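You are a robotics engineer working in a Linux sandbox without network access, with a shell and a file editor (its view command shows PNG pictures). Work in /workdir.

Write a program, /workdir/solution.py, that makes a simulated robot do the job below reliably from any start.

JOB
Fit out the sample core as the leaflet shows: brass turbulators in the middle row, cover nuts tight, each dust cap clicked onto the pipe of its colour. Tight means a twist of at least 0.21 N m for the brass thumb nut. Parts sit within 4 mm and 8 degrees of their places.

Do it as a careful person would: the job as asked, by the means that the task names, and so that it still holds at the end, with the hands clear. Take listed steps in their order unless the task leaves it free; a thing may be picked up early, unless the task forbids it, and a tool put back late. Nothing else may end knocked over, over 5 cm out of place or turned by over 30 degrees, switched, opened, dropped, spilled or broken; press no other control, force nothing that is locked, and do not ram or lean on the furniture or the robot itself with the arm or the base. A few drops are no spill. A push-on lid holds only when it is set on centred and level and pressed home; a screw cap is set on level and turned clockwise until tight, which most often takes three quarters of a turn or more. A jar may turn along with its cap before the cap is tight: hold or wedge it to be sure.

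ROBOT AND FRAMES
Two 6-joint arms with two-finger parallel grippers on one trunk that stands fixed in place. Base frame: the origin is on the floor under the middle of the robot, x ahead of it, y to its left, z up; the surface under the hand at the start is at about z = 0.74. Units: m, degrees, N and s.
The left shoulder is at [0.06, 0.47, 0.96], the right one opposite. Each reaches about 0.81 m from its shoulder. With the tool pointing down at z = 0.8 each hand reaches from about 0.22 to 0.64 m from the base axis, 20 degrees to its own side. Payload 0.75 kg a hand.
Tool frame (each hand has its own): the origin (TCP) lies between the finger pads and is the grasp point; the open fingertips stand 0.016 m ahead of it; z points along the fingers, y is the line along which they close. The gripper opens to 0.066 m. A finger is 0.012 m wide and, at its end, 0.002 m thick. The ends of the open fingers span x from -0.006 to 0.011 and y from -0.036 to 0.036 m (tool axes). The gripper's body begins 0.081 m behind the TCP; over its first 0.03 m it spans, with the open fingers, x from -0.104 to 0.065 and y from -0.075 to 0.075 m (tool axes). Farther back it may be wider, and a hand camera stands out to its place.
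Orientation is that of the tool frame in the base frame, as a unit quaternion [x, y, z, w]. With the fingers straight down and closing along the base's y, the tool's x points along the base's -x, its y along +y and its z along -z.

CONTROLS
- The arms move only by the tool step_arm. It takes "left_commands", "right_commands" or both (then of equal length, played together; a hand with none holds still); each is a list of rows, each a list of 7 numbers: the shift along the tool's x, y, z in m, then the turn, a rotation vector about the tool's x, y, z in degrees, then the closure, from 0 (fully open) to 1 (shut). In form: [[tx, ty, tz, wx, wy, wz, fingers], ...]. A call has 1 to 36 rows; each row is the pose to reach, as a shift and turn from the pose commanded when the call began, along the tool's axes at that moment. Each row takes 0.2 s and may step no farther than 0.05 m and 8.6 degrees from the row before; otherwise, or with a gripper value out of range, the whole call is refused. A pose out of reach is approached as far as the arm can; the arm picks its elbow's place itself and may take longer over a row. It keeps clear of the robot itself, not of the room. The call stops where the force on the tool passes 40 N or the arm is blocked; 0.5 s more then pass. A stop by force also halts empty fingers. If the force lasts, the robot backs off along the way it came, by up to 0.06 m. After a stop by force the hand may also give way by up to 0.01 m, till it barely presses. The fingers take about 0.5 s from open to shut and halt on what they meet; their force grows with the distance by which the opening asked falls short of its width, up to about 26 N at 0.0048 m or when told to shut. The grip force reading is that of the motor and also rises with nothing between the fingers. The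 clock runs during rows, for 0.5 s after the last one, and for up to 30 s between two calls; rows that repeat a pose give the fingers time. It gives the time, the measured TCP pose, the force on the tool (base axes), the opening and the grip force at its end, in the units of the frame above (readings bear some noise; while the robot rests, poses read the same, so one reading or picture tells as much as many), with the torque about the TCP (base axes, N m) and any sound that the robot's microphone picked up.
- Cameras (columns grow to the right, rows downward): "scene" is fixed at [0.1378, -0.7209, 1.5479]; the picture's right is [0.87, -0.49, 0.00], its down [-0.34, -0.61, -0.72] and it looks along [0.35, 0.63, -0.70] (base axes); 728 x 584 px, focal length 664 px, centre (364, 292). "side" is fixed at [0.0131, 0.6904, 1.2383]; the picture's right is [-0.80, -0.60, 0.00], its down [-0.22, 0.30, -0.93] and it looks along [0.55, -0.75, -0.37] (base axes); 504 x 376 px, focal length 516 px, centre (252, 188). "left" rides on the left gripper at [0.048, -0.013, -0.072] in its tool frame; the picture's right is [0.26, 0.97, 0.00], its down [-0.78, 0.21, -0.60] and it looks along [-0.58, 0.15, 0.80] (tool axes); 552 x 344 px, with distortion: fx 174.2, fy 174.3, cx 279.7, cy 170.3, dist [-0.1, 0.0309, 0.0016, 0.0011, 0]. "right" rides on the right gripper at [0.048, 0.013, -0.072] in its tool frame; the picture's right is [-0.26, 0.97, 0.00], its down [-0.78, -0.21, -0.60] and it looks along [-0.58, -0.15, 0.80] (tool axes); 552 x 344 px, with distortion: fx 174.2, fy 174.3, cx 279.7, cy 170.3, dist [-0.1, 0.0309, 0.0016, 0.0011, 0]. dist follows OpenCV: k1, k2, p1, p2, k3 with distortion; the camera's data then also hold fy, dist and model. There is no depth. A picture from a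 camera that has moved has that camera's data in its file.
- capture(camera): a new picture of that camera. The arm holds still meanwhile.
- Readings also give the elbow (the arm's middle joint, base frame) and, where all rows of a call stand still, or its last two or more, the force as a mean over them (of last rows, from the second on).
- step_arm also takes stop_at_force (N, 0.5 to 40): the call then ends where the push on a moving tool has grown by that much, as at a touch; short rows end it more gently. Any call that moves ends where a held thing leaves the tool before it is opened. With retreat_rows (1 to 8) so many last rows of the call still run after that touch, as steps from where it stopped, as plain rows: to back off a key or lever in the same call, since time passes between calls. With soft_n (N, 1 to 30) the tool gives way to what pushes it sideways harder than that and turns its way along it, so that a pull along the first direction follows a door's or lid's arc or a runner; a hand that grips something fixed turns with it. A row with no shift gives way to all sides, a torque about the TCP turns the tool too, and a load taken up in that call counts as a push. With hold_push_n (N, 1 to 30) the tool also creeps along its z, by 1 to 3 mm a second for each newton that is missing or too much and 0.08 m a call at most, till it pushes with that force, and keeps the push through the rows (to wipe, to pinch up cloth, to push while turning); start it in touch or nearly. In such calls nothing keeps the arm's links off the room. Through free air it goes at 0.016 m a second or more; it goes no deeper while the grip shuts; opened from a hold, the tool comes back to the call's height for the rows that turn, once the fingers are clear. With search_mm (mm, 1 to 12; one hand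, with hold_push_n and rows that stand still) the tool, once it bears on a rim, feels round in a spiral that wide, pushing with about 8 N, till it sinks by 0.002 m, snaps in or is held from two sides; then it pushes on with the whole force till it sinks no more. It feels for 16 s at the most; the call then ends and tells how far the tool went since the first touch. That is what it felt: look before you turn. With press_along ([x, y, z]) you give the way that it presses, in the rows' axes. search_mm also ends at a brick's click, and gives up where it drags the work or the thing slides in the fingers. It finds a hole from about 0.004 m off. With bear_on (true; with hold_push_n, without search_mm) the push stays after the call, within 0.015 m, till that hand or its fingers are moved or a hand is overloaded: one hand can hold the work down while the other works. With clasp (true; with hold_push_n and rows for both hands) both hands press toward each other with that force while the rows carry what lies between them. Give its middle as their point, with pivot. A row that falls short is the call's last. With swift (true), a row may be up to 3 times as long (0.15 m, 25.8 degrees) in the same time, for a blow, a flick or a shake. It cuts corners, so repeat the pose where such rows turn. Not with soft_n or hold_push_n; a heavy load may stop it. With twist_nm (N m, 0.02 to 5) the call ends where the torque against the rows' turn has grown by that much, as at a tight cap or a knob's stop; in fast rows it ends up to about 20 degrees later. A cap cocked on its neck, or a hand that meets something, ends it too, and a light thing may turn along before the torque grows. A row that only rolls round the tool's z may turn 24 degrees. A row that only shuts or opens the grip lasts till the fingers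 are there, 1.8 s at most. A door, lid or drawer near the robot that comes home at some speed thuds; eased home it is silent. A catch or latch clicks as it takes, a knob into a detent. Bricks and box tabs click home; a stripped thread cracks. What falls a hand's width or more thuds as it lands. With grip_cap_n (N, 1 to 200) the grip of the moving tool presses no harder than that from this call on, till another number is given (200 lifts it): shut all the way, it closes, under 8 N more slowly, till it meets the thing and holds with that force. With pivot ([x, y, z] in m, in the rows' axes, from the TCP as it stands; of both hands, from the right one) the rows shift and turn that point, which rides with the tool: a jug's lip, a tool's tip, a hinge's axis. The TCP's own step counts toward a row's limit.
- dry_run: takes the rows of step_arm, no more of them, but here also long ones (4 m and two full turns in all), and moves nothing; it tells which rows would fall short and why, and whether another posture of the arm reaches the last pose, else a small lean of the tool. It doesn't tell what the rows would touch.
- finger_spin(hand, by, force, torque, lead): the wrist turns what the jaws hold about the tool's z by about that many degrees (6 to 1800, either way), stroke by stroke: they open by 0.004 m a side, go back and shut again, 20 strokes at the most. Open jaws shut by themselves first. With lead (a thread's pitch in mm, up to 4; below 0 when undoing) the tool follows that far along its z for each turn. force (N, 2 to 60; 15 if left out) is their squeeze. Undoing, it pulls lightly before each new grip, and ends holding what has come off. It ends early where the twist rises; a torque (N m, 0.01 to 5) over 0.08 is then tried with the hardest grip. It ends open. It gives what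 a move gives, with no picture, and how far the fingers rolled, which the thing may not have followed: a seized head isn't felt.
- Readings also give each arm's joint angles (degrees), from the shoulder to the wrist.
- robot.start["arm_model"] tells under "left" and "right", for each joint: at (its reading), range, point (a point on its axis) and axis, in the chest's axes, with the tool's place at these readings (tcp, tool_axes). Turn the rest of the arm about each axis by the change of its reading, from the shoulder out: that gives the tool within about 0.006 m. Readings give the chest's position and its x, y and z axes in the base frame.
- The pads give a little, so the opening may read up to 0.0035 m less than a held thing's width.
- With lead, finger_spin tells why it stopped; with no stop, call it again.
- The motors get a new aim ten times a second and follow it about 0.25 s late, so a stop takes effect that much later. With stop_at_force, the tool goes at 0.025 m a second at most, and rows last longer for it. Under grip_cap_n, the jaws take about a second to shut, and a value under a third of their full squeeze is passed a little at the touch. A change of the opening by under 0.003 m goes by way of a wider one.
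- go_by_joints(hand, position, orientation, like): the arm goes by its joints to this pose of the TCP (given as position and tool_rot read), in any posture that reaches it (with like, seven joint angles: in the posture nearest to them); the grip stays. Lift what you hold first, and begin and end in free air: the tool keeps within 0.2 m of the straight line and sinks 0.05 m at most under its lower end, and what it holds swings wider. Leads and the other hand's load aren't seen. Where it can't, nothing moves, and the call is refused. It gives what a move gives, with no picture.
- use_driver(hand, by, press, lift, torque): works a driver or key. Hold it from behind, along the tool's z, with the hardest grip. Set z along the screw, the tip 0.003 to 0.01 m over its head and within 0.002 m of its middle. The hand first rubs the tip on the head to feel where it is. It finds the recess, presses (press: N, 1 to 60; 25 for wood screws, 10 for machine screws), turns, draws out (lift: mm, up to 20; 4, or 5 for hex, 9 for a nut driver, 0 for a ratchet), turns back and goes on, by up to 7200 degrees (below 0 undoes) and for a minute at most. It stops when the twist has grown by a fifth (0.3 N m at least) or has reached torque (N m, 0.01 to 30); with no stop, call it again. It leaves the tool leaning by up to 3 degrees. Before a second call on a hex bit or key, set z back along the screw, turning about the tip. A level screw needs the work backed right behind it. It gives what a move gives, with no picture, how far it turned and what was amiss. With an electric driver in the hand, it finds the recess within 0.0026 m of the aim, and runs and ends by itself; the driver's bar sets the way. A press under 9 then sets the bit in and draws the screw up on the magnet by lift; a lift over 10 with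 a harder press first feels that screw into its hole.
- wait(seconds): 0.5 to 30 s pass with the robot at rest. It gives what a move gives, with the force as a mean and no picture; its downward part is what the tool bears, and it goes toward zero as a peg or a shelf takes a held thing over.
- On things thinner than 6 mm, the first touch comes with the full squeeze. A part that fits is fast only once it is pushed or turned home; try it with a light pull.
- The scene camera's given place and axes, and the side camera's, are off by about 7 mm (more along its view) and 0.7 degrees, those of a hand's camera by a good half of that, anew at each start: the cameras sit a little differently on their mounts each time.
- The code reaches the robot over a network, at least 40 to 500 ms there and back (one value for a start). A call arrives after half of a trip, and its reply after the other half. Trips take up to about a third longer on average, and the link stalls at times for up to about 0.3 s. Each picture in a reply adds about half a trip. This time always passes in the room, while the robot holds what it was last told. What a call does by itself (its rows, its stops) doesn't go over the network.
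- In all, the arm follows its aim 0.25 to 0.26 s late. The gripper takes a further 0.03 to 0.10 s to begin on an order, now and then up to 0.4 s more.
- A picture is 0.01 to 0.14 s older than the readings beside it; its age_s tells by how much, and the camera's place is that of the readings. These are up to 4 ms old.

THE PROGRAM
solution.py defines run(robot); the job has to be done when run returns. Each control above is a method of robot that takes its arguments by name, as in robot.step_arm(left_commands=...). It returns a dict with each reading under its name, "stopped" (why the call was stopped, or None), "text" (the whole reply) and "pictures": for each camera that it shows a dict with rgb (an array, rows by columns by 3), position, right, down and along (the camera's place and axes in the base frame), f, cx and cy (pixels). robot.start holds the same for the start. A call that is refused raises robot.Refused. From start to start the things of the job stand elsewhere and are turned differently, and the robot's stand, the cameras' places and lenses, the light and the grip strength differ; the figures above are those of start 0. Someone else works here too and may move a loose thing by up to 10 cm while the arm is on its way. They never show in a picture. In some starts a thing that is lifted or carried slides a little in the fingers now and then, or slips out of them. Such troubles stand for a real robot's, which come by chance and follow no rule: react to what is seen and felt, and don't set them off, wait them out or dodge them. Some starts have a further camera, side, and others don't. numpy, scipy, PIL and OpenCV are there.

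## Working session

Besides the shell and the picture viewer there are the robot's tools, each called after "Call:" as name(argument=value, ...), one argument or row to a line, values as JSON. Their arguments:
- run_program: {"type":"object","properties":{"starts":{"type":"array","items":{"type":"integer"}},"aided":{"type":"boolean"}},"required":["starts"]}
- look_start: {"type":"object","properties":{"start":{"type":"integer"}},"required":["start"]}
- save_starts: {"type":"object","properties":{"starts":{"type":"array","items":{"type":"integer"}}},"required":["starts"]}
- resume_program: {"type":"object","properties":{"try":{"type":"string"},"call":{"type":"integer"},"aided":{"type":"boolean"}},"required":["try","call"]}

Start 0 reads:
time_s: 0.0
left_position: [0.3135, 0.1651, 1.0728]
left_tool_rot: [0.0, 1.0, 0.004, -0.003]
left_force: [-0.1, -0.3, 0.3]
left_moment: [0.03, 0.03, 0.01]
left_opening: 0.0662
left_gripper_force: 0.1
left_joint angles: [50.3, 7.8, 0.0, 77.7, 0.0, 95.1, 50.2]
left_elbow: [0.1225, 0.3937, 1.244]
right_position: [0.2739, -0.0961, 1.0763]
right_tool_rot: [0.0, 1.0, -0.006, -0.004]
right_force: [-1.0, -1.0, -0.4]
right_moment: [-0.02, 0.0, 0.04]
right_opening: 0.0659
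right_gripper_force: 0.0
right_joint angles: [60.2, 15.3, 0.0, 66.6, 0.1, 99.0, 60.2]
right_elbow: [0.1288, -0.3494, 1.2363]
chest position: [0.0, 0.0001, 0.96]
chest axes: [[1.0, 0.0, 0.0], [0.0, 1.0, 0.0], [0.0, 0.0, 1.0]]
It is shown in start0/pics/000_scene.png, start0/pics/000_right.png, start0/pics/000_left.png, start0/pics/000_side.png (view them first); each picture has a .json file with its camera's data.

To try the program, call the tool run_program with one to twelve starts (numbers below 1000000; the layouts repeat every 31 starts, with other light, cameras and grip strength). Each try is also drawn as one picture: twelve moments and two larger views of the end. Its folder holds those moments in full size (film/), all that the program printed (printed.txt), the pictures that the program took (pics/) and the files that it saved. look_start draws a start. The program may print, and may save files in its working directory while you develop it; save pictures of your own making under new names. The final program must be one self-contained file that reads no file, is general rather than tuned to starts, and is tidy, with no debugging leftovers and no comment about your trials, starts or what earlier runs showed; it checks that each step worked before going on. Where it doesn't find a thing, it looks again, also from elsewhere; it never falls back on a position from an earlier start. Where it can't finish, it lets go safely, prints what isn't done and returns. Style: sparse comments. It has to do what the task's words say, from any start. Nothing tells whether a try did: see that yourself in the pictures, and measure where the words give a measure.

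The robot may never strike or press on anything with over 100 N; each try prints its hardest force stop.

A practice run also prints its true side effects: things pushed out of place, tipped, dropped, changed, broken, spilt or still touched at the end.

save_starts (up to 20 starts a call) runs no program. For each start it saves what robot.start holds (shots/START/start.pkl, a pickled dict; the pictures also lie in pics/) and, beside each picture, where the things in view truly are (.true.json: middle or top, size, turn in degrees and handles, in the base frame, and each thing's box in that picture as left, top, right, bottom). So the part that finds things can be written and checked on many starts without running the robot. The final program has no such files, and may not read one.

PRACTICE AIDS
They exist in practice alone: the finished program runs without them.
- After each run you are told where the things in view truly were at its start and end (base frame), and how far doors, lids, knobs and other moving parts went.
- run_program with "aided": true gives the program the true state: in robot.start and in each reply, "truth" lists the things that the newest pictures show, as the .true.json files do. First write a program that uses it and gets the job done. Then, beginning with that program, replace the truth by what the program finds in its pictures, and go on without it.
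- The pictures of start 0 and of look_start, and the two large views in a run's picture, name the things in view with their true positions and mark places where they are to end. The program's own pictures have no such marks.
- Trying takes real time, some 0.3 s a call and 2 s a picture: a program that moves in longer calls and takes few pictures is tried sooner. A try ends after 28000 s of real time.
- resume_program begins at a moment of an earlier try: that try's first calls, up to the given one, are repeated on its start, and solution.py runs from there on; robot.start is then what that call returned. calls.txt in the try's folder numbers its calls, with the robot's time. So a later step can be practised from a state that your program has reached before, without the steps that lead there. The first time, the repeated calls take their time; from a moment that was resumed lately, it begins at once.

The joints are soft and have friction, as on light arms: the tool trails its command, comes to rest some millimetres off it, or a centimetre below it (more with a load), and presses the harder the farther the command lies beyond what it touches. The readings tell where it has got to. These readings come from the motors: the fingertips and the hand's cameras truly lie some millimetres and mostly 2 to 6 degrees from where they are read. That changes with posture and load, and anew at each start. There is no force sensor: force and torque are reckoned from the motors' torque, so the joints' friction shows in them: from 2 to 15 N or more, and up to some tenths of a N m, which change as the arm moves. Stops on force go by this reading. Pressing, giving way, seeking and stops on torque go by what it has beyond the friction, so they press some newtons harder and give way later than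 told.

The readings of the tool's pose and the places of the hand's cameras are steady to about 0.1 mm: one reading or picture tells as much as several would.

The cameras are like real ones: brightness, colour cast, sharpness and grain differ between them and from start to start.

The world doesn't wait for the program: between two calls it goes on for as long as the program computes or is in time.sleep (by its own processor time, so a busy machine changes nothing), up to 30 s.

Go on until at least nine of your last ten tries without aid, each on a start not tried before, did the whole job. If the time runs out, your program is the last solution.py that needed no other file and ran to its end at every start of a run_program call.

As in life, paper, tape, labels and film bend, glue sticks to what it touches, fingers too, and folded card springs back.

```bash
cd /workdir; ls -laR . | head -60; for f in start0/pics/*.json; do echo $f; cat $f; echo; done; nproc; free -g; python3 -V
```

```text
.:
total 16
drwxr-xr-x  4 agent agent 4096 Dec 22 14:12 .
drwxr-xr-x 22 root  root  4096 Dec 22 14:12 ..
drwxr-xr-x  2 agent agent 4096 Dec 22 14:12 pics
drwxr-xr-x  3 agent agent 4096 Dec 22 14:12 start0

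./pics:
total 8
drwxr-xr-x 2 agent agent 4096 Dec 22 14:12 .
drwxr-xr-x 4 agent agent 4096 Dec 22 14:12 ..

./start0:
total 12
drwxr-xr-x 3 agent agent 4096 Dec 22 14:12 .
drwxr-xr-x 4 agent agent 4096 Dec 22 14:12 ..
drwxr-xr-x 2 agent agent 4096 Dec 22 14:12 pics

./start0/pics:
total 1336
drwxr-xr-x 2 agent agent   4096 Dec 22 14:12 .
drwxr-xr-x 3 agent agent   4096 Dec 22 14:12 ..
-rw-r--r-- 1 agent agent    272 Jan  1  1970 000_left.json
-rw-r--r-- 1 agent agent 258313 Jan  1  1970 000_left.png
-rw-r--r-- 1 agent agent    276 Jan  1  1970 000_right.json
-rw-r--r-- 1 agent agent 253584 Jan  1  1970 000_right.png
-rw-r--r-- 1 agent agent    199 Jan  1  1970 000_scene.json
-rw-r--r-- 1 agent agent 538274 Jan  1  1970 000_scene.png
-rw-r--r-- 1 agent agent    199 Jan  1  1970 000_side.json
-rw-r--r-- 1 agent agent 283278 Jan  1  1970 000_side.png
start0/pics/000_left.json
{"position": [0.2666, 0.152, 1.1452], "right": [-0.2566, 0.9665, 0.0096], "down": [0.7781, 0.2007, 0.5952], "along": [0.5733, 0.1602, -0.8035], "f": 174.2, "cx": 279.7, "cy": 170.3, "fy": 174.3, "dist": [-0.1, 0.0309, 0.0016, 0.0011, 0], "model": "radial", "age_s": 0.102}
start0/pics/000_right.json
{"position": [0.2259, -0.0825, 1.1497], "right": [0.2543, 0.9671, -0.0126], "down": [0.7793, -0.1973, 0.5948], "along": [0.5727, -0.1611, -0.8038], "f": 174.2, "cx": 279.7, "cy": 170.3, "fy": 174.3, "dist": [-0.1, 0.0309, 0.0016, 0.0011, 0], "model": "radial", "age_s": 0.098}
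start0/pics/000_scene.json
{"position": [0.1378, -0.7209, 1.5479], "right": [0.8727, -0.4883, 0.0], "down": [-0.3405, -0.6086, -0.7167], "along": [0.3499, 0.6254, -0.6974], "f": 664.0, "cx": 364.0, "cy": 292.0, "age_s": 0.085}
start0/pics/000_side.json
{"position": [0.0131, 0.6904, 1.2383], "right": [-0.8029, -0.5961, 0.0], "down": [-0.2192, 0.2953, -0.9299], "along": [0.5543, -0.7467, -0.3678], "f": 516.5, "cx": 252.0, "cy": 188.0, "age_s": 0.107}
2
               total        used        free      shared  buff/cache   available
Mem:               3           0           3           0           0           3
Swap:              0           0           0
Python 3.13.15
```

View /workdir/start0/pics/000_scene.png

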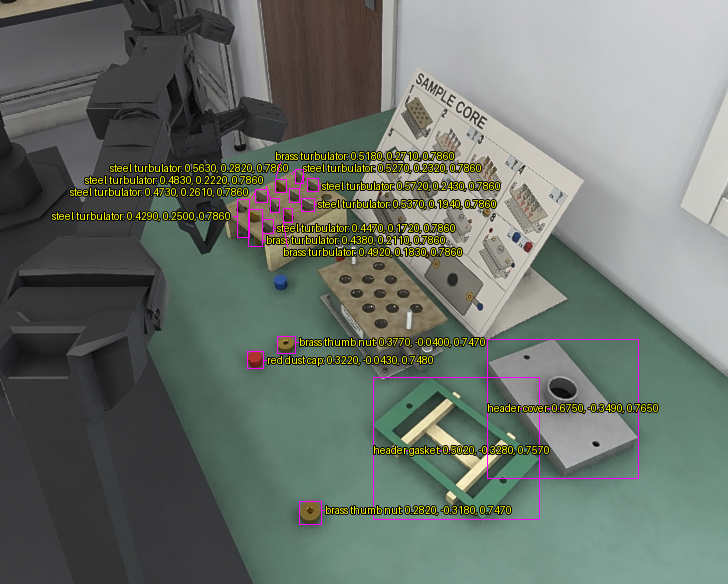

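View /workdir/start0/pics/000_right.png

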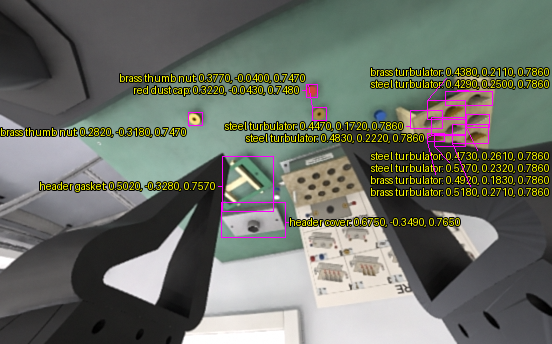

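View /workdir/start0/pics/000_left.png

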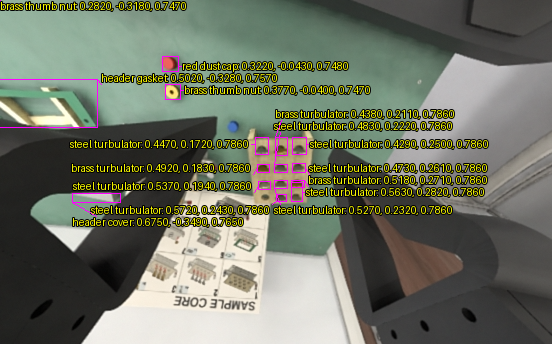

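View /workdir/start0/pics/000_side.png

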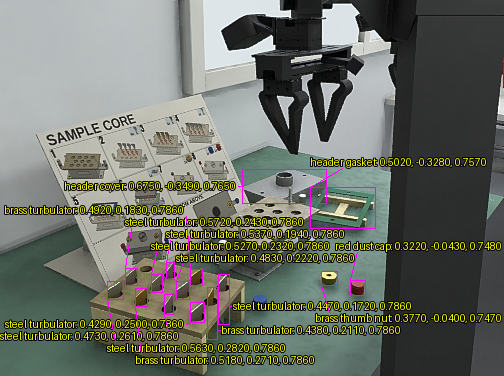

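Call:
save_starts(
  starts=[0,1,2,3,4,5,6,7,8,9,10,11,12,13,14,15,16,17,18,19],
)

```text
shots/0: start.pkl, pics/000_scene.true.json, pics/000_right.true.json, pics/000_left.true.json, pics/000_side.true.json
shots/1: start.pkl, pics/000_scene.true.json, pics/000_right.true.json, pics/000_left.true.json, pics/000_side.true.json
shots/2: start.pkl, pics/000_scene.true.json, pics/000_right.true.json, pics/000_left.true.json, pics/000_side.true.json
shots/3: start.pkl, pics/000_scene.true.json, pics/000_right.true.json, pics/000_left.true.json, pics/000_side.true.json
shots/4: start.pkl, pics/000_scene.true.json, pics/000_right.true.json, pics/000_left.true.json, pics/000_side.true.json
shots/5: start.pkl, pics/000_scene.true.json, pics/000_right.true.json, pics/000_left.true.json, pics/000_side.true.json
shots/6: start.pkl, pics/000_scene.true.json, pics/000_right.true.json, pics/000_left.true.json, pics/000_side.true.json
shots/7: start.pkl, pics/000_scene.true.json, pics/000_right.true.json, pics/000_left.true.json, pics/000_side.true.json
shots/8: start.pkl, pics/000_scene.true.json, pics/000_right.true.json, pics/000_left.true.json, pics/000_side.true.json
shots/9: start.pkl, pics/000_scene.true.json, pics/000_right.true.json, pics/000_left.true.json, pics/000_side.true.json
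shots/10: start.pkl, pics/000_scene.true.json, pics/000_right.true.json, pics/000_left.true.json, pics/000_side.true.json
shots/11: start.pkl, pics/000_scene.true.json, pics/000_right.true.json, pics/000_left.true.json, pics/000_side.true.json
shots/12: start.pkl, pics/000_scene.true.json, pics/000_right.true.json, pics/000_left.true.json, pics/000_side.true.json
shots/13: start.pkl, pics/000_scene.true.json, pics/000_right.true.json, pics/000_left.true.json, pics/000_side.true.json
shots/14: start.pkl, pics/000_scene.true.json, pics/000_right.true.json, pics/000_left.true.json, pics/000_side.true.json
shots/15: start.pkl, pics/000_scene.true.json, pics/000_right.true.json, pics/000_left.true.json, pics/000_side.true.json
shots/16: start.pkl, pics/000_scene.true.json, pics/000_right.true.json, pics/000_left.true.json, pics/000_side.true.json
shots/17: start.pkl, pics/000_scene.true.json, pics/000_right.true.json, pics/000_left.true.json, pics/000_side.true.json
shots/18: start.pkl, pics/000_scene.true.json, pics/000_right.true.json, pics/000_left.true.json, pics/000_side.true.json
shots/19: start.pkl, pics/000_scene.true.json, pics/000_right.true.json, pics/000_left.true.json, pics/000_side.true.json
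```

```bash
cd /workdir; ls -R shots/0 shots/1; cat shots/0/pics/000_scene.true.json; python3 -c "
import pickle
s=pickle.load(open('shots/0/start.pkl','rb'))
for k,v in s.items():
    if k!='pictures': print(k,':',v)
    else:
        for c,p in v.items(): print(c,{a:(b if a!='rgb' else b.shape) for a,b in p.items()})
"; pip list 2>/dev/null
```

```text
shots/0:
pics
start.pkl

shots/0/pics:
000_left.json
000_left.png
000_left.true.json
000_right.json
000_right.png
000_right.true.json
000_scene.json
000_scene.png
000_scene.true.json
000_side.json
000_side.png
000_side.true.json

shots/1:
pics
start.pkl

shots/1/pics:
000_left.json
000_left.png
000_left.true.json
000_right.json
000_right.png
000_right.true.json
000_scene.json
000_scene.png
000_scene.true.json
000_side.json
000_side.png
000_side.true.json
{"time_s": 0.0, "things": [{"name": "steel turbulator", "centre": [0.429, 0.25, 0.786], "size": [0.028, 0.018, 0.08], "yaw": -86.0, "tilt": 0, "foot_top_z": [0.746, 0.826], "box": [237, 199, 249, 237]}, {"name": "steel turbulator", "centre": [0.447, 0.172, 0.786], "size": [0.028, 0.018, 0.08], "yaw": -77.0, "tilt": 0, "foot_top_z": [0.746, 0.826], "box": [262, 219, 273, 233]}, {"name": "steel turbulator", "centre": [0.473, 0.261, 0.786], "size": [0.028, 0.018, 0.08], "yaw": -68.0, "tilt": 0, "foot_top_z": [0.746, 0.826], "box": [255, 189, 267, 202]}, {"name": "steel turbulator", "centre": [0.483, 0.222, 0.786], "size": [0.028, 0.018, 0.08], "yaw": -86.0, "tilt": 0, "foot_top_z": [0.746, 0.826], "box": [270, 198, 279, 212]}, {"name": "steel turbulator", "centre": [0.527, 0.232, 0.786], "size": [0.028, 0.018, 0.08], "yaw": -77.0, "tilt": 0, "foot_top_z": [0.746, 0.826], "box": [289, 188, 299, 202]}, {"name": "steel turbulator", "centre": [0.537, 0.194, 0.786], "size": [0.028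, 0.018, 0.08], "yaw": -68.0, "tilt": 0, "foot_top_z": [0.746, 0.826], "box": [301, 198, 314, 211]}, {"name": "steel turbulator", "centre": [0.563, 0.282, 0.786], "size": [0.028, 0.018, 0.08], "yaw": -86.0, "tilt": 0, "foot_top_z": [0.746, 0.826], "box": [295, 169, 303, 183]}, {"name": "steel turbulator", "centre": [0.572, 0.243, 0.786], "size": [0.028, 0.018, 0.08], "yaw": -77.0, "tilt": 0, "foot_top_z": [0.746, 0.826], "box": [307, 178, 318, 191]}, {"name": "brass turbulator", "centre": [0.438, 0.211, 0.786], "size": [0.028, 0.018, 0.08], "yaw": -68.0, "tilt": 0, "foot_top_z": [0.746, 0.826], "box": [248, 209, 262, 246]}, {"name": "brass turbulator", "centre": [0.492, 0.183, 0.786], "size": [0.028, 0.018, 0.08], "yaw": -86.0, "tilt": 0, "foot_top_z": [0.746, 0.826], "box": [283, 208, 292, 222]}, {"name": "brass turbulator", "centre": [0.518, 0.271, 0.786], "size": [0.028, 0.018, 0.08], "yaw": -77.0, "tilt": 0, "foot_top_z": [0.746, 0.826], "box": [275, 179, 286, 192]}, {"name": "header gasket", "centre": [0.502, -0.328, 0.757], "size": [0.2, 0.124, 0.002], "yaw": -75.0, "tilt": 0, "foot_top_z": [0.756, 0.758], "box": [373, 377, 539, 519]}, {"name": "header cover", "centre": [0.675, -0.349, 0.765], "size": [0.2, 0.12, 0.05], "yaw": -96.0, "tilt": 0, "foot_top_z": [0.74, 0.79], "box": [487, 339, 638, 478]}, {"name": "brass thumb nut", "centre": [0.377, -0.04, 0.747], "size": [0.028, 0.028, 0.015], "yaw": -120.0, "tilt": 0, "foot_top_z": [0.74, 0.755], "box": [277, 336, 295, 353]}, {"name": "brass thumb nut", "centre": [0.282, -0.318, 0.747], "size": [0.028, 0.028, 0.015], "yaw": -72.0, "tilt": 0, "foot_top_z": [0.74, 0.755], "box": [299, 501, 321, 524]}, {"name": "red dust cap", "centre": [0.322, -0.043, 0.748], "size": [0.023, 0.023, 0.017], "yaw": -20.0, "tilt": 0, "foot_top_z":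 [0.74, 0.757], "box": [247, 351, 263, 368]}]}stopped : None
text : time_s: 0.0
left_position: [0.3135, 0.1651, 1.0728]
left_tool_rot: [0.0, 1.0, 0.004, -0.003]
left_force: [-0.1, -0.3, 0.3]
left_moment: [0.03, 0.03, 0.01]
left_opening: 0.0662
left_gripper_force: 0.1
left_joint angles: [50.3, 7.8, 0.0, 77.7, 0.0, 95.1, 50.2]
left_elbow: [0.1225, 0.3937, 1.244]
right_position: [0.2739, -0.0961, 1.0763]
right_tool_rot: [0.0, 1.0, -0.006, -0.004]
right_force: [-1.0, -1.0, -0.4]
right_moment: [-0.02, 0.0, 0.04]
right_opening: 0.0659
right_gripper_force: 0.0
right_joint angles: [60.2, 15.3, 0.0, 66.6, 0.1, 99.0, 60.2]
right_elbow: [0.1288, -0.3494, 1.2363]
chest position: [0.0, 0.0001, 0.96]
chest axes: [[1.0, 0.0, 0.0], [0.0, 1.0, 0.0], [0.0, 0.0, 1.0]]
time_s : 0.0
left_position : [0.3135, 0.1651, 1.0728]
left_tool_rot : [0.0, 1.0, 0.004, -0.003]
left_force : [-0.1, -0.3, 0.3]
left_moment : [0.03, 0.03, 0.01]
left_opening : 0.0662
left_gripper_force : 0.1
left_joint angles : [50.3, 7.8, 0.0, 77.7, 0.0, 95.1, 50.2]
left_elbow : [0.1225, 0.3937, 1.244]
right_position : [0.2739, -0.0961, 1.0763]
right_tool_rot : [0.0, 1.0, -0.006, -0.004]
right_force : [-1.0, -1.0, -0.4]
right_moment : [-0.02, 0.0, 0.04]
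right_opening : 0.0659
right_gripper_force : 0.0
right_joint angles : [60.2, 15.3, 0.0, 66.6, 0.1, 99.0, 60.2]
right_elbow : [0.1288, -0.3494, 1.2363]
chest position : [0.0, 0.0001, 0.96]
chest axes : [[1.0, 0.0, 0.0], [0.0, 1.0, 0.0], [0.0, 0.0, 1.0]]
scene {'position': array([ 0.1378, -0.7209,  1.5479]), 'right': array([ 0.8727, -0.4883,  0.    ]), 'down': array([-0.3405, -0.6086, -0.7167]), 'along': array([ 0.3499,  0.6254, -0.6974]), 'f': 664.0, 'cx': 364.0, 'cy': 292.0, 'age_s': 0.085, 'rgb': (584, 728, 3)}
right {'position': array([ 0.2259, -0.0825,  1.1497]), 'right': array([ 0.2543,  0.9671, -0.0126]), 'down': array([ 0.7793, -0.1973,  0.5948]), 'along': array([ 0.5727, -0.1611, -0.8038]), 'f': 174.2, 'cx': 279.7, 'cy': 170.3, 'fy': 174.3, 'dist': array([-0.1   ,  0.0309,  0.0016,  0.0011,  0.    ]), 'model': 'radial', 'age_s': 0.098, 'rgb': (344, 552, 3)}
left {'position': array([0.2666, 0.152 , 1.1452]), 'right': array([-0.2566,  0.9665,  0.0096]), 'down': array([0.7781, 0.2007, 0.5952]), 'along': array([ 0.5733,  0.1602, -0.8035]), 'f': 174.2, 'cx': 279.7, 'cy': 170.3, 'fy': 174.3, 'dist': array([-0.1   ,  0.0309,  0.0016,  0.0011,  0.    ]), 'model': 'radial', 'age_s': 0.102, 'rgb': (344, 552, 3)}
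side {'position': array([0.0131, 0.6904, 1.2383]), 'right': array([-0.8029, -0.5961,  0.    ]), 'down': array([-0.2192,  0.2953, -0.9299]), 'along': array([ 0.5543, -0.7467, -0.3678]), 'f': 516.5, 'cx': 252.0, 'cy': 188.0, 'age_s': 0.107, 'rgb': (376, 504, 3)}
arm_model : {'left': {'at': [50.27, 7.8, 0.0, 77.72, -0.01, 95.1, 50.21], 'range': [[-175.0, 175.0], [-104.0, 70.0], [0.0, 0.0], [2.0, 178.0], [-175.0, 175.0], [-105.0, 126.0], [-175.0, 175.0]], 'point': [[0.06, 0.47, -0.048], [0.06, 0.47, 0.0], [0.06, 0.47, 0.0], [0.1237, 0.3933, 0.2891], [0.2512, 0.24, 0.3048], [0.3149, 0.1633, 0.3126], [0.3142, 0.1642, 0.2079]], 'axis': [[0.0, 0.0, -1.0], [0.7691, 0.6391, 0.0], [0.0, 0.0, 0.0], [0.7691, 0.6391, 0.0], [-0.6372, 0.7667, -0.0782], [0.7691, 0.6391, 0.0001], [0.0068, -0.0084, 0.9999]], 'slides': [False, False, False, False, False, False, False], 'tcp': [0.3136, 0.165, 0.1129], 'tool_axes': [[-1.0, 0.0002, 0.006], [0.0003, 1.0, 0.0084], [-0.006, 0.0084, -0.9999]]}, 'right': {'at': [60.23, 15.31, 0.0, 66.55, 0.06, 98.96, 60.16], 'range': [[-175.0, 175.0], [-104.0, 70.0], [0.0, 0.0], [2.0, 178.0], [-175.0, 175.0], [-105.0, 126.0], [-175.0, 175.0]], 'point': [[0.06, -0.47, -0.0481], [0.06, -0.47, 0.0], [0.06, -0.47, 0.0], [0.1278, -0.3514, 0.2736], [0.2261, -0.1795, 0.302], [0.2753, -0.0936, 0.3161], [0.2744, -0.0948, 0.2114]], 'axis': [[0.0, 0.0, 1.0], [-0.868, 0.4965, 0.0], [0.0, 0.0, 0.0], [-0.868, 0.4965, 0.0], [0.4915, 0.8593, 0.1416], [-0.8681, 0.4964, 0.001], [-0.0079, -0.0119, -0.9999]], 'slides': [False, False, False, False, False, False, False], 'tcp': [0.2738, -0.096, 0.1164], 'tool_axes': [[-1.0, -0.0006, 0.0072], [-0.0007, 0.9999, -0.0119], [-0.0072, -0.0119, -0.9999]]}}
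```

Call:
save_starts(
  starts=[20,21,22,23,24,25,26,27,28,29,30],
)

```text
shots/20: start.pkl, pics/000_scene.true.json, pics/000_right.true.json, pics/000_left.true.json, pics/000_side.true.json
shots/21: start.pkl, pics/000_scene.true.json, pics/000_right.true.json, pics/000_left.true.json, pics/000_side.true.json
shots/22: start.pkl, pics/000_scene.true.json, pics/000_right.true.json, pics/000_left.true.json, pics/000_side.true.json
shots/23: start.pkl, pics/000_scene.true.json, pics/000_right.true.json, pics/000_left.true.json, pics/000_side.true.json
shots/24: start.pkl, pics/000_scene.true.json, pics/000_right.true.json, pics/000_left.true.json, pics/000_side.true.json
shots/25: start.pkl, pics/000_scene.true.json, pics/000_right.true.json, pics/000_left.true.json, pics/000_side.true.json
shots/26: start.pkl, pics/000_scene.true.json, pics/000_right.true.json, pics/000_left.true.json, pics/000_side.true.json
shots/27: start.pkl, pics/000_scene.true.json, pics/000_right.true.json, pics/000_left.true.json, pics/000_side.true.json
shots/28: start.pkl, pics/000_scene.true.json, pics/000_right.true.json, pics/000_left.true.json, pics/000_side.true.json
shots/29: start.pkl, pics/000_scene.true.json, pics/000_right.true.json, pics/000_left.true.json, pics/000_side.true.json
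shots/30: start.pkl, pics/000_scene.true.json, pics/000_right.true.json, pics/000_left.true.json, pics/000_side.true.json
```

```bash
cd /workdir; mkdir -p v; python3 -c "
import cv2
im=cv2.imread('shots/0/pics/000_scene.png')
cv2.imwrite('v/a.png',cv2.resize(im[50:400,200:620],None,fx=3.2,fy=3.2,interpolation=cv2.INTER_CUBIC))
im=cv2.imread('shots/0/pics/000_side.png')
cv2.imwrite('v/b.png',cv2.resize(im[100:376,20:400],None,fx=3.6,fy=3.6,interpolation=cv2.INTER_CUBIC))
"; python3 -m pip list 2>/dev/null; python3 -c "import numpy,scipy,cv2,PIL;print(numpy.__version__,scipy.__version__,cv2.__version__,PIL.__version__)"; which gcc g++ cc clang
```

```text
2.3.5 1.16.1 4.12.0 12.3.0which: no gcc in (/usr/local/sbin:/usr/local/bin:/usr/sbin:/usr/bin:/sbin:/bin)
which: no g++ in (/usr/local/sbin:/usr/local/bin:/usr/sbin:/usr/bin:/sbin:/bin)
which: no cc in (/usr/local/sbin:/usr/local/bin:/usr/sbin:/usr/bin:/sbin:/bin)
which: no clang in (/usr/local/sbin:/usr/local/bin:/usr/sbin:/usr/bin:/sbin:/bin)
```

View /workdir/v/a.png

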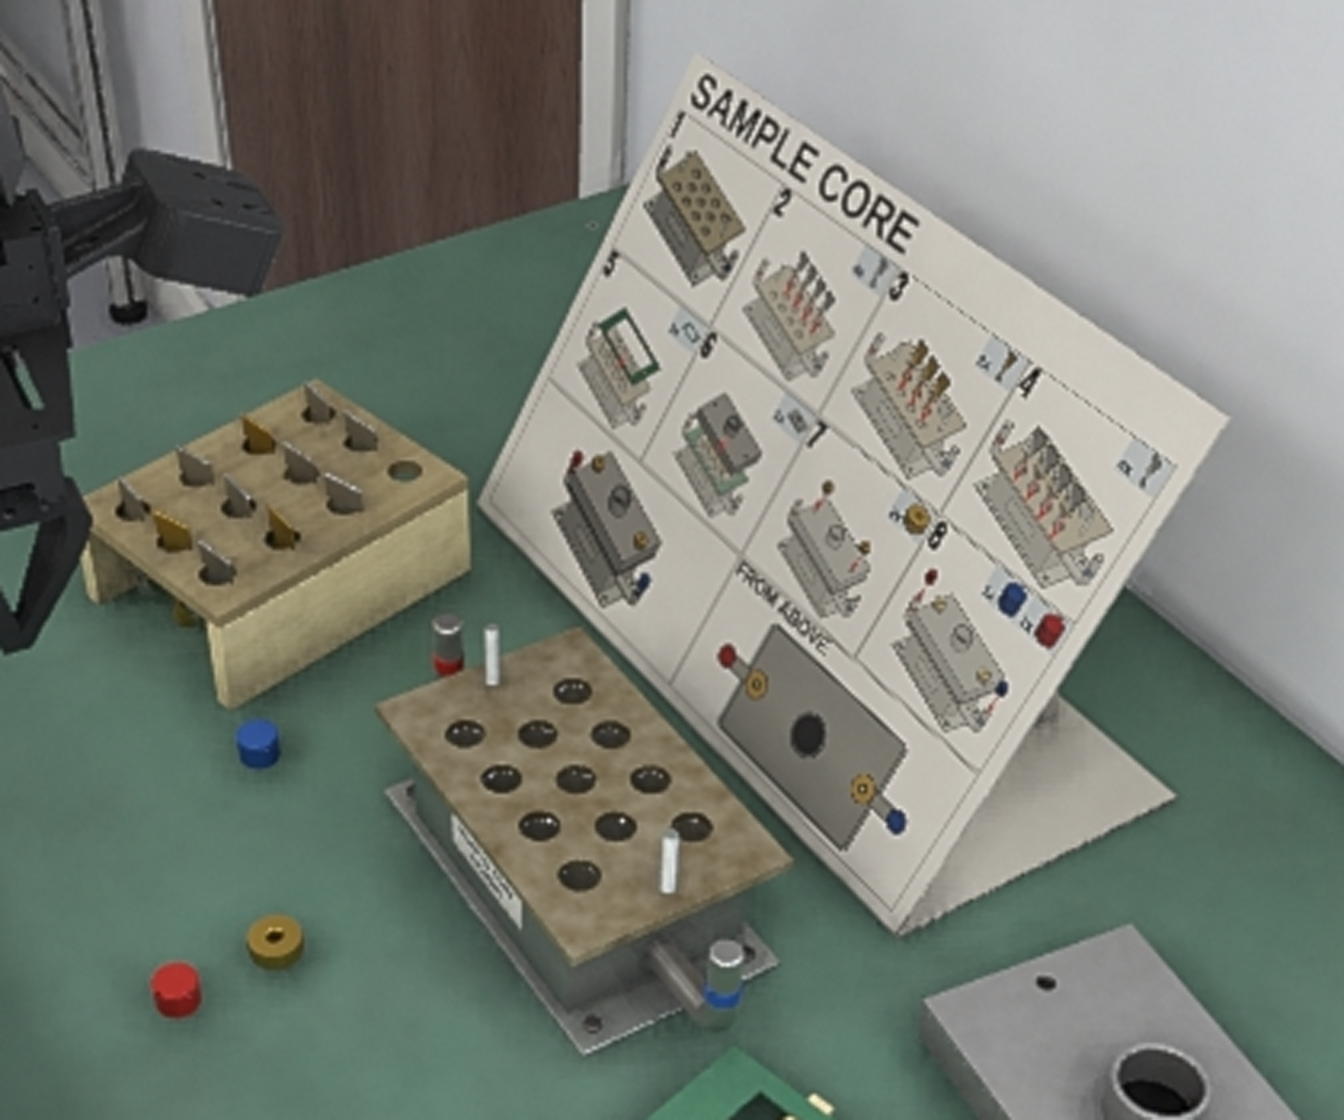

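View /workdir/v/b.png

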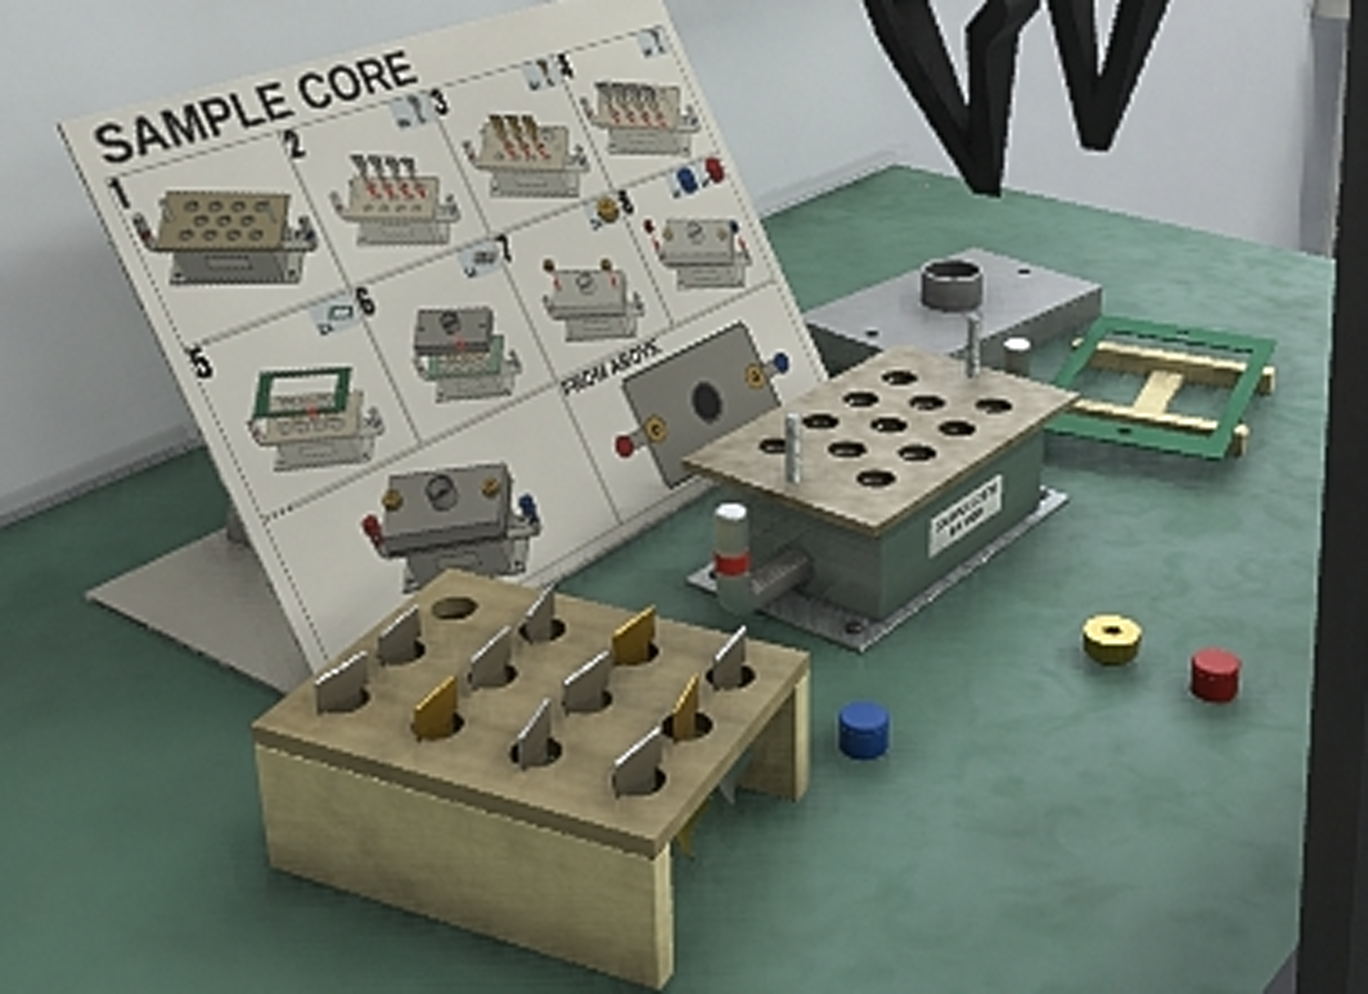

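```bash
cd /workdir; python3 -c "
import cv2,numpy as np,json,os,pickle
for b in range(0,31,6):
    ims=[]
    for s in range(b,b+6):
        p=f'shots/{s}/pics/000_scene.png'
        im=cv2.imread(p) if os.path.exists(p) else np.zeros((584,728,3),np.uint8)
        im=cv2.resize(im,(656,526),interpolation=cv2.INTER_AREA)
        cv2.putText(im,str(s),(10,30),0,1,(0,255,255),2)
        ims.append(im)
    cv2.imwrite(f'v/m{b}.png',np.vstack([np.hstack(ims[:3]),np.hstack(ims[3:])]))
for s in range(31):
    st=pickle.load(open(f'shots/{s}/start.pkl','rb'))
    T={}
    for c in st['pictures']:
        for t in json.load(open(f'shots/{s}/pics/000_{c}.true.json'))['things']:
            T[(t['name'],tuple(t['centre']))]=t
    tb=np.array([t['centre'] for t in T.values() if 'turb' in t['name']])
    p=st['pictures']['scene']
    print(s,list(st['pictures']),p['position'],p['f'],p['rgb'].shape,st['left_position'],st['right_position'],st['chest position'],len(tb),tb.mean(0).round(3))
    print('    ',[(t['name'],t['centre'],t['yaw']) for t in T.values() if 'turb' not in t['name']])
"
```

```text
0 ['scene', 'right', 'left', 'side'] [ 0.1378 -0.7209  1.5479] 664.0 (584, 728, 3) [0.3135, 0.1651, 1.0728] [0.2739, -0.0961, 1.0763] [0.0, 0.0001, 0.96] 11 [0.498 0.229 0.786]
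     [('header gasket', [0.502, -0.328, 0.757], -75.0), ('header cover', [0.675, -0.349, 0.765], -96.0), ('brass thumb nut', [0.377, -0.04, 0.747], -120.0), ('brass thumb nut', [0.282, -0.318, 0.747], -72.0), ('red dust cap', [0.322, -0.043, 0.748], -20.0)]
1 ['scene', 'right', 'left', 'side'] [0.0934 1.1489 2.1189] 802.3 (584, 728, 3) [0.3378, 0.2472, 1.0888] [0.2889, -0.0257, 1.0645] [0.0002, 0.0001, 0.9599] 11 [0.563 0.309 0.786]
     [('header gasket', [0.491, -0.239, 0.757], -97.0), ('header cover', [0.691, -0.302, 0.765], -101.0), ('brass thumb nut', [0.435, 0.08, 0.747], -119.0), ('brass thumb nut', [0.474, 0.023, 0.747], -140.0), ('red dust cap', [0.388, -0.009, 0.748], -151.0)]
2 ['scene', 'right', 'left', 'side'] [0.7422 0.4226 1.6336] 696.9 (584, 728, 3) [0.4001, 0.282, 1.0561] [0.3436, -0.0841, 0.998] [0.0001, 0.0, 0.96] 11 [0.413 0.186 0.786]
     [('header gasket', [0.44, -0.384, 0.757], -103.0), ('header cover', [0.645, -0.34, 0.765], -80.0), ('brass thumb nut', [0.37, -0.039, 0.747], -110.0), ('brass thumb nut', [0.407, -0.144, 0.747], -46.0), ('red dust cap', [0.396, 0.021, 0.748], -54.0)]
3 ['scene', 'right', 'left', 'side'] [ 0.0978 -0.5214  1.6296] 652.7 (584, 728, 3) [0.3674, 0.2006, 1.0358] [0.2837, -0.0593, 1.0548] [0.0001, 0.0001, 0.9601] 11 [0.54  0.216 0.786]
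     [('header gasket', [0.462, -0.296, 0.757], -81.0), ('header cover', [0.667, -0.319, 0.765], -80.0), ('brass thumb nut', [0.363, -0.038, 0.747], 89.0), ('brass thumb nut', [0.421, -0.107, 0.747], -120.0), ('red dust cap', [0.406, -0.015, 0.748], -82.0)]
4 ['scene', 'right', 'left', 'side'] [ 0.4363 -0.6925  1.5551] 711.0 (584, 728, 3) [0.3561, 0.2203, 1.0603] [0.3423, -0.0914, 1.0313] [-0.0, -0.0, 0.9599] 11 [0.531 0.224 0.786]
     [('header gasket', [0.58, -0.245, 0.757], -90.0), ('header cover', [0.73, -0.251, 0.765], 88.0), ('brass thumb nut', [0.517, 0.02, 0.747], -64.0), ('brass thumb nut', [0.346, -0.127, 0.747], -67.0), ('red dust cap', [0.516, -0.051, 0.748], -87.0)]
5 ['scene', 'right', 'left', 'side'] [0.2746 0.6615 1.5474] 704.1 (584, 728, 3) [0.2986, 0.1919, 1.1055] [0.3515, -0.0398, 0.9979] [0.0, 0.0, 0.96] 11 [0.493 0.257 0.786]
     [('header gasket', [0.479, -0.307, 0.757], -99.0), ('header cover', [0.663, -0.315, 0.765], -88.0), ('brass thumb nut', [0.402, 0.011, 0.747], -110.0), ('brass thumb nut', [0.421, -0.127, 0.747], -87.0), ('red dust cap', [0.28, -0.001, 0.748], 57.0)]
6 ['scene', 'right', 'left', 'side'] [-0.2874  0.7133  2.179 ] 802.3 (584, 728, 3) [0.3727, 0.1909, 1.031] [0.3259, -0.1377, 0.9996] [0.0001, -0.0, 0.9598] 11 [0.519 0.226 0.786]
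     [('header gasket', [0.48, -0.363, 0.757], -92.0), ('header cover', [0.632, -0.323, 0.765], -89.0), ('brass thumb nut', [0.261, -0.18, 0.747], -85.0), ('brass thumb nut', [0.387, -0.047, 0.747], -104.0), ('red dust cap', [0.337, -0.161, 0.748], 36.0)]
7 ['scene', 'right', 'left', 'side'] [ 0.1755 -0.8143  1.4722] 671.9 (584, 728, 3) [0.3027, 0.185, 1.1216] [0.3463, -0.0752, 1.0407] [0.0001, -0.0001, 0.9601] 11 [0.493 0.216 0.786]
     [('header gasket', [0.496, -0.368, 0.757], -86.0), ('header cover', [0.676, -0.354, 0.765], -104.0), ('brass thumb nut', [0.339, -0.327, 0.747], -63.0), ('brass thumb nut', [0.372, -0.176, 0.747], -115.0), ('red dust cap', [0.399, -0.086, 0.748], -86.0)]
8 ['scene', 'right', 'left', 'side'] [0.1146 0.6552 1.8511] 802.3 (584, 728, 3) [0.31, 0.734, 1.0364] [0.2686, -0.1094, 1.0709] [-0.0, -0.0, 0.9599] 11 [0.535 0.181 0.786]
     [('header gasket', [0.496, -0.367, 0.757], -91.0), ('header cover', [0.75, -0.349, 0.765], -98.0), ('brass thumb nut', [0.416, -0.112, 0.747], -35.0), ('brass thumb nut', [0.563, -0.231, 0.747], -108.0), ('red dust cap', [0.468, -0.079, 0.748], -103.0)]
9 ['scene', 'right', 'left', 'side'] [0.5789 0.6388 1.4981] 713.3 (584, 728, 3) [0.3787, 0.2688, 1.053] [0.3425, -0.0901, 0.9987] [-0.0, 0.0003, 0.9599] 11 [0.451 0.187 0.786]
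     [('header gasket', [0.429, -0.325, 0.757], -70.0), ('header cover', [0.644, -0.363, 0.765], -79.0), ('brass thumb nut', [0.373, -0.041, 0.747], -114.0), ('brass thumb nut', [0.418, -0.105, 0.747], -69.0), ('red dust cap', [0.474, 0.07, 0.748], -65.0)]
10 ['scene', 'right', 'left', 'side'] [0.1314 1.0184 1.6815] 802.3 (584, 728, 3) [0.4049, 0.3137, 1.0474] [0.3539, -0.0049, 0.9963] [0.0, -0.0, 0.96] 11 [0.51  0.306 0.786]
     [('header gasket', [0.507, -0.254, 0.757], -101.0), ('header cover', [0.725, -0.249, 0.765], -100.0), ('brass thumb nut', [0.49, -0.033, 0.747], -91.0), ('brass thumb nut', [0.416, -0.062, 0.747], -88.0), ('red dust cap', [0.497, 0.11, 0.748], -17.0)]
11 ['scene', 'right', 'left', 'side'] [-0.1014  0.7482  1.834 ] 802.3 (584, 728, 3) [0.3778, 0.3814, 1.1022] [0.2887, -0.0259, 1.0496] [0.0, 0.0, 0.9599] 11 [0.492 0.337 0.786]
     [('header gasket', [0.462, -0.247, 0.757], -65.0), ('header cover', [0.651, -0.244, 0.765], -93.0), ('brass thumb nut', [0.411, 0.022, 0.747], -128.0), ('brass thumb nut', [0.413, -0.085, 0.747], -78.0), ('red dust cap', [0.393, 0.091, 0.748], -63.0)]
12 ['scene', 'right', 'left', 'side'] [ 0.0382 -0.4411  1.6756] 625.2 (584, 728, 3) [0.4361, 0.3488, 1.0539] [0.3494, -0.0578, 0.9983] [-0.0001, 0.0, 0.9601] 11 [0.44  0.294 0.786]
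     [('header gasket', [0.376, -0.205, 0.757], -87.0), ('header cover', [0.667, -0.256, 0.765], -95.0), ('brass thumb nut', [0.413, -0.048, 0.747], -116.0), ('brass thumb nut', [0.368, 0.108, 0.747], -106.0), ('red dust cap', [0.369, 0.045, 0.748], 0.0)]
13 ['scene', 'right', 'left', 'side'] [0.6896 0.5491 1.5925] 687.1 (584, 728, 3) [0.3474, 0.2338, 1.0408] [0.3328, -0.1203, 1.0418] [0.0001, 0.0002, 0.9601] 11 [0.498 0.237 0.786]
     [('header gasket', [0.384, -0.325, 0.757], -105.0), ('header cover', [0.641, -0.344, 0.765], -93.0), ('brass thumb nut', [0.365, -0.098, 0.747], -111.0), ('brass thumb nut', [0.432, -0.103, 0.747], -119.0), ('red dust cap', [0.35, -0.159, 0.748], -147.0)]
14 ['scene', 'right', 'left', 'side'] [ 0.1876 -0.6112  1.6404] 650.3 (584, 728, 3) [0.3248, 0.1412, 1.04] [0.2633, -0.1215, 1.0779] [-0.0, 0.0001, 0.9601] 11 [0.491 0.178 0.786]
     [('header gasket', [0.37, -0.353, 0.757], -80.0), ('header cover', [0.657, -0.336, 0.765], -88.0), ('brass thumb nut', [0.535, -0.221, 0.747], -91.0), ('brass thumb nut', [0.341, -0.065, 0.747], 52.0), ('red dust cap', [0.422, -0.187, 0.748], -159.0)]
15 ['scene', 'right', 'left', 'side'] [ 0.261 -0.782  1.449] 704.3 (584, 728, 3) [0.3563, 0.2187, 1.06] [0.3483, -0.0624, 0.9973] [0.0, 0.0001, 0.96] 11 [0.562 0.252 0.786]
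     [('header gasket', [0.522, -0.324, 0.757], -82.0), ('header cover', [0.683, -0.334, 0.765], -89.0), ('brass thumb nut', [0.544, -0.171, 0.747], -117.0), ('brass thumb nut', [0.374, -0.009, 0.747], -1.0), ('red dust cap', [0.465, -0.077, 0.748], -75.0)]
16 ['scene', 'right', 'left', 'side'] [-0.0224  0.6326  1.9115] 802.3 (584, 728, 3) [0.3629, 0.2085, 1.0336] [0.3401, -0.0986, 1.0224] [0.0001, -0.0, 0.9599] 11 [0.47  0.208 0.786]
     [('header gasket', [0.435, -0.372, 0.757], -60.0), ('header cover', [0.678, -0.4, 0.765], -118.0), ('brass thumb nut', [0.382, -0.111, 0.747], -101.0), ('brass thumb nut', [0.422, -0.215, 0.747], -98.0), ('red dust cap', [0.42, -0.019, 0.748], -95.0)]
17 ['scene', 'right', 'left', 'side'] [0.0988 0.742  1.4433] 753.8 (584, 728, 3) [0.3505, 0.2292, 1.0234] [0.3495, -0.0564, 0.9982] [0.0001, 0.0, 0.9599] 11 [0.412 0.294 0.786]
     [('header gasket', [0.489, -0.247, 0.757], -86.0), ('header cover', [0.685, -0.282, 0.765], 92.0), ('brass thumb nut', [0.434, 0.093, 0.747], 17.0), ('brass thumb nut', [0.428, 0.029, 0.747], -156.0), ('red dust cap', [0.377, -0.101, 0.748], -52.0)]
18 ['scene', 'right', 'left', 'side'] [0.1354 0.6428 1.489 ] 739.2 (584, 728, 3) [0.3368, 0.2485, 1.0738] [0.3434, -0.0827, 0.9983] [0.0001, -0.0001, 0.9599] 11 [0.54  0.301 0.786]
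     [('header gasket', [0.366, -0.214, 0.757], -82.0), ('header cover', [0.679, -0.277, 0.765], -123.0), ('brass thumb nut', [0.381, 0.126, 0.747], -3.0), ('brass thumb nut', [0.521, -0.131, 0.747], 173.0), ('red dust cap', [0.429, 0.048, 0.748], -67.0)]
19 ['scene', 'right', 'left', 'side'] [ 0.2088 -1.1864  1.6108] 802.3 (584, 728, 3) [0.4282, 0.2976, 1.0448] [0.3423, -0.091, 0.9989] [-0.0001, -0.0, 0.9599] 11 [0.457 0.217 0.786]
     [('header gasket', [0.39, -0.348, 0.757], -58.0), ('header cover', [0.669, -0.359, 0.765], -102.0), ('brass thumb nut', [0.442, -0.091, 0.747], -84.0), ('brass thumb nut', [0.346, -0.064, 0.747], -77.0), ('red dust cap', [0.466, 0.073, 0.748], -67.0)]
20 ['scene', 'right', 'left', 'side'] [0.3283 0.694  1.4656] 733.0 (584, 728, 3) [0.3215, 0.2672, 1.0693] [0.3505, -0.0501, 0.9979] [-0.0002, -0.0002, 0.9601] 11 [0.563 0.266 0.786]
     [('header gasket', [0.401, -0.247, 0.757], -94.0), ('header cover', [0.694, -0.239, 0.765], -105.0), ('brass thumb nut', [0.379, -0.05, 0.747], 43.0), ('brass thumb nut', [0.545, -0.16, 0.747], -13.0), ('red dust cap', [0.442, -0.027, 0.748], -94.0)]
21 ['scene', 'right', 'left', 'side'] [ 0.2246 -0.7939  1.48  ] 745.3 (584, 728, 3) [0.3736, 0.2861, 1.0596] [0.3403, -0.0986, 1.0409] [0.0001, -0.0002, 0.96] 11 [0.477 0.22  0.786]
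     [('header gasket', [0.528, -0.34, 0.757], -79.0), ('header cover', [0.723, -0.29, 0.765], -67.0), ('brass thumb nut', [0.485, -0.054, 0.747], -79.0), ('brass thumb nut', [0.48, -0.108, 0.747], 1.0), ('red dust cap', [0.481, 0.003, 0.748], -116.0)]
22 ['scene', 'right', 'left', 'side'] [0.2715 0.7073 1.4238] 756.0 (584, 728, 3) [0.2999, 0.1892, 1.1296] [0.344, -0.0839, 0.9984] [-0.0001, 0.0, 0.9601] 11 [0.52  0.244 0.786]
     [('header gasket', [0.47, -0.287, 0.757], -88.0), ('header cover', [0.632, -0.311, 0.765], -94.0), ('brass thumb nut', [0.25, -0.148, 0.747], -55.0), ('brass thumb nut', [0.376, -0.075, 0.747], -103.0), ('red dust cap', [0.348, -0.192, 0.748], 108.0)]
23 ['scene', 'right', 'left', 'side'] [ 0.1314 -0.7878  1.5188] 635.0 (584, 728, 3) [0.3051, 0.1802, 1.108] [0.2863, -0.0477, 1.0728] [-0.0, 0.0, 0.9602] 11 [0.399 0.216 0.786]
     [('header gasket', [0.44, -0.301, 0.757], -91.0), ('header cover', [0.68, -0.332, 0.765], -106.0), ('brass thumb nut', [0.399, -0.091, 0.747], -95.0), ('brass thumb nut', [0.414, -0.157, 0.747], -4.0), ('red dust cap', [0.409, -0.038, 0.748], -108.0)]
24 ['scene', 'right', 'left', 'side'] [-0.0803 -1.0314  1.7035] 802.3 (584, 728, 3) [0.3205, 0.1515, 1.0643] [0.2603, -0.1277, 1.1039] [-0.0001, 0.0001, 0.9602] 11 [0.499 0.162 0.786]
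     [('header gasket', [0.535, -0.446, 0.757], -55.0), ('header cover', [0.73, -0.38, 0.765], -84.0), ('brass thumb nut', [0.535, -0.277, 0.747], -108.0), ('brass thumb nut', [0.433, -0.215, 0.747], -66.0), ('red dust cap', [0.336, -0.211, 0.748], -152.0)]
25 ['scene', 'right', 'left', 'side'] [0.2824 0.725  1.4   ] 730.2 (584, 728, 3) [0.2944, 0.1974, 1.1192] [0.351, -0.0441, 0.9977] [0.0, -0.0001, 0.9598] 11 [0.53  0.275 0.786]
     [('header gasket', [0.557, -0.317, 0.757], -102.0), ('header cover', [0.734, -0.293, 0.765], -93.0), ('brass thumb nut', [0.291, -0.086, 0.747], -125.0), ('brass thumb nut', [0.478, -0.156, 0.747], -121.0), ('red dust cap', [0.398, 0.036, 0.748], 58.0)]
26 ['scene', 'right', 'left', 'side'] [ 0.2811 -0.6867  1.499 ] 701.7 (584, 728, 3) [0.3619, 0.2819, 1.0379] [0.2821, -0.0676, 1.0789] [0.0, -0.0, 0.9601] 11 [0.56  0.29  0.786]
     [('header gasket', [0.452, -0.227, 0.757], -91.0), ('header cover', [0.67, -0.24, 0.765], -112.0), ('brass thumb nut', [0.424, 0.003, 0.747], -102.0), ('brass thumb nut', [0.388, -0.085, 0.747], -60.0), ('red dust cap', [0.372, -0.012, 0.748], -90.0)]
27 ['scene', 'right', 'left', 'side'] [0.3396 0.5087 1.6316] 678.5 (584, 728, 3) [0.3187, 0.1552, 1.0399] [0.3256, -0.1389, 0.9993] [0.0001, -0.0001, 0.9601] 11 [0.509 0.192 0.786]
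     [('header gasket', [0.468, -0.342, 0.757], -92.0), ('header cover', [0.637, -0.362, 0.765], -92.0), ('brass thumb nut', [0.434, -0.096, 0.747], -55.0), ('brass thumb nut', [0.381, -0.118, 0.747], -84.0), ('red dust cap', [0.378, -0.068, 0.748], -114.0)]
28 ['scene', 'right', 'left', 'side'] [0.2739 0.7225 1.4301] 739.4 (584, 728, 3) [0.3706, 0.1945, 0.9996] [0.3376, -0.1064, 0.999] [0.0, 0.0, 0.9598] 11 [0.465 0.203 0.786]
     [('header gasket', [0.513, -0.314, 0.757], -87.0), ('header cover', [0.701, -0.341, 0.765], -106.0), ('brass thumb nut', [0.322, -0.313, 0.747], -22.0), ('brass thumb nut', [0.431, -0.103, 0.747], -80.0), ('red dust cap', [0.348, -0.191, 0.748], -23.0)]
29 ['scene', 'right', 'left', 'side'] [0.1917 0.5706 1.6196] 660.2 (584, 728, 3) [0.3613, 0.2118, 1.0237] [0.281, -0.0694, 1.0722] [0.0001, -0.0, 0.96] 11 [0.462 0.269 0.786]
     [('header gasket', [0.404, -0.251, 0.757], -88.0), ('header cover', [0.644, -0.327, 0.765], -80.0), ('brass thumb nut', [0.4, -0.002, 0.747], -100.0), ('brass thumb nut', [0.457, -0.026, 0.747], 50.0), ('red dust cap', [0.327, -0.044, 0.748], -95.0)]
30 ['scene', 'right', 'left', 'side'] [ 0.2668 -0.8171  1.5379] 696.3 (584, 728, 3) [0.3197, 0.1522, 1.0386] [0.3298, -0.1282, 0.9999] [0.0001, 0.0, 0.9599] 11 [0.476 0.171 0.786]
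     [('header gasket', [0.542, -0.379, 0.757], -97.0), ('header cover', [0.701, -0.37, 0.765], -85.0), ('brass thumb nut', [0.474, -0.106, 0.747], -110.0), ('brass thumb nut', [0.489, -0.24, 0.747], -76.0), ('red dust cap', [0.464, -0.043, 0.748], -101.0)]
```

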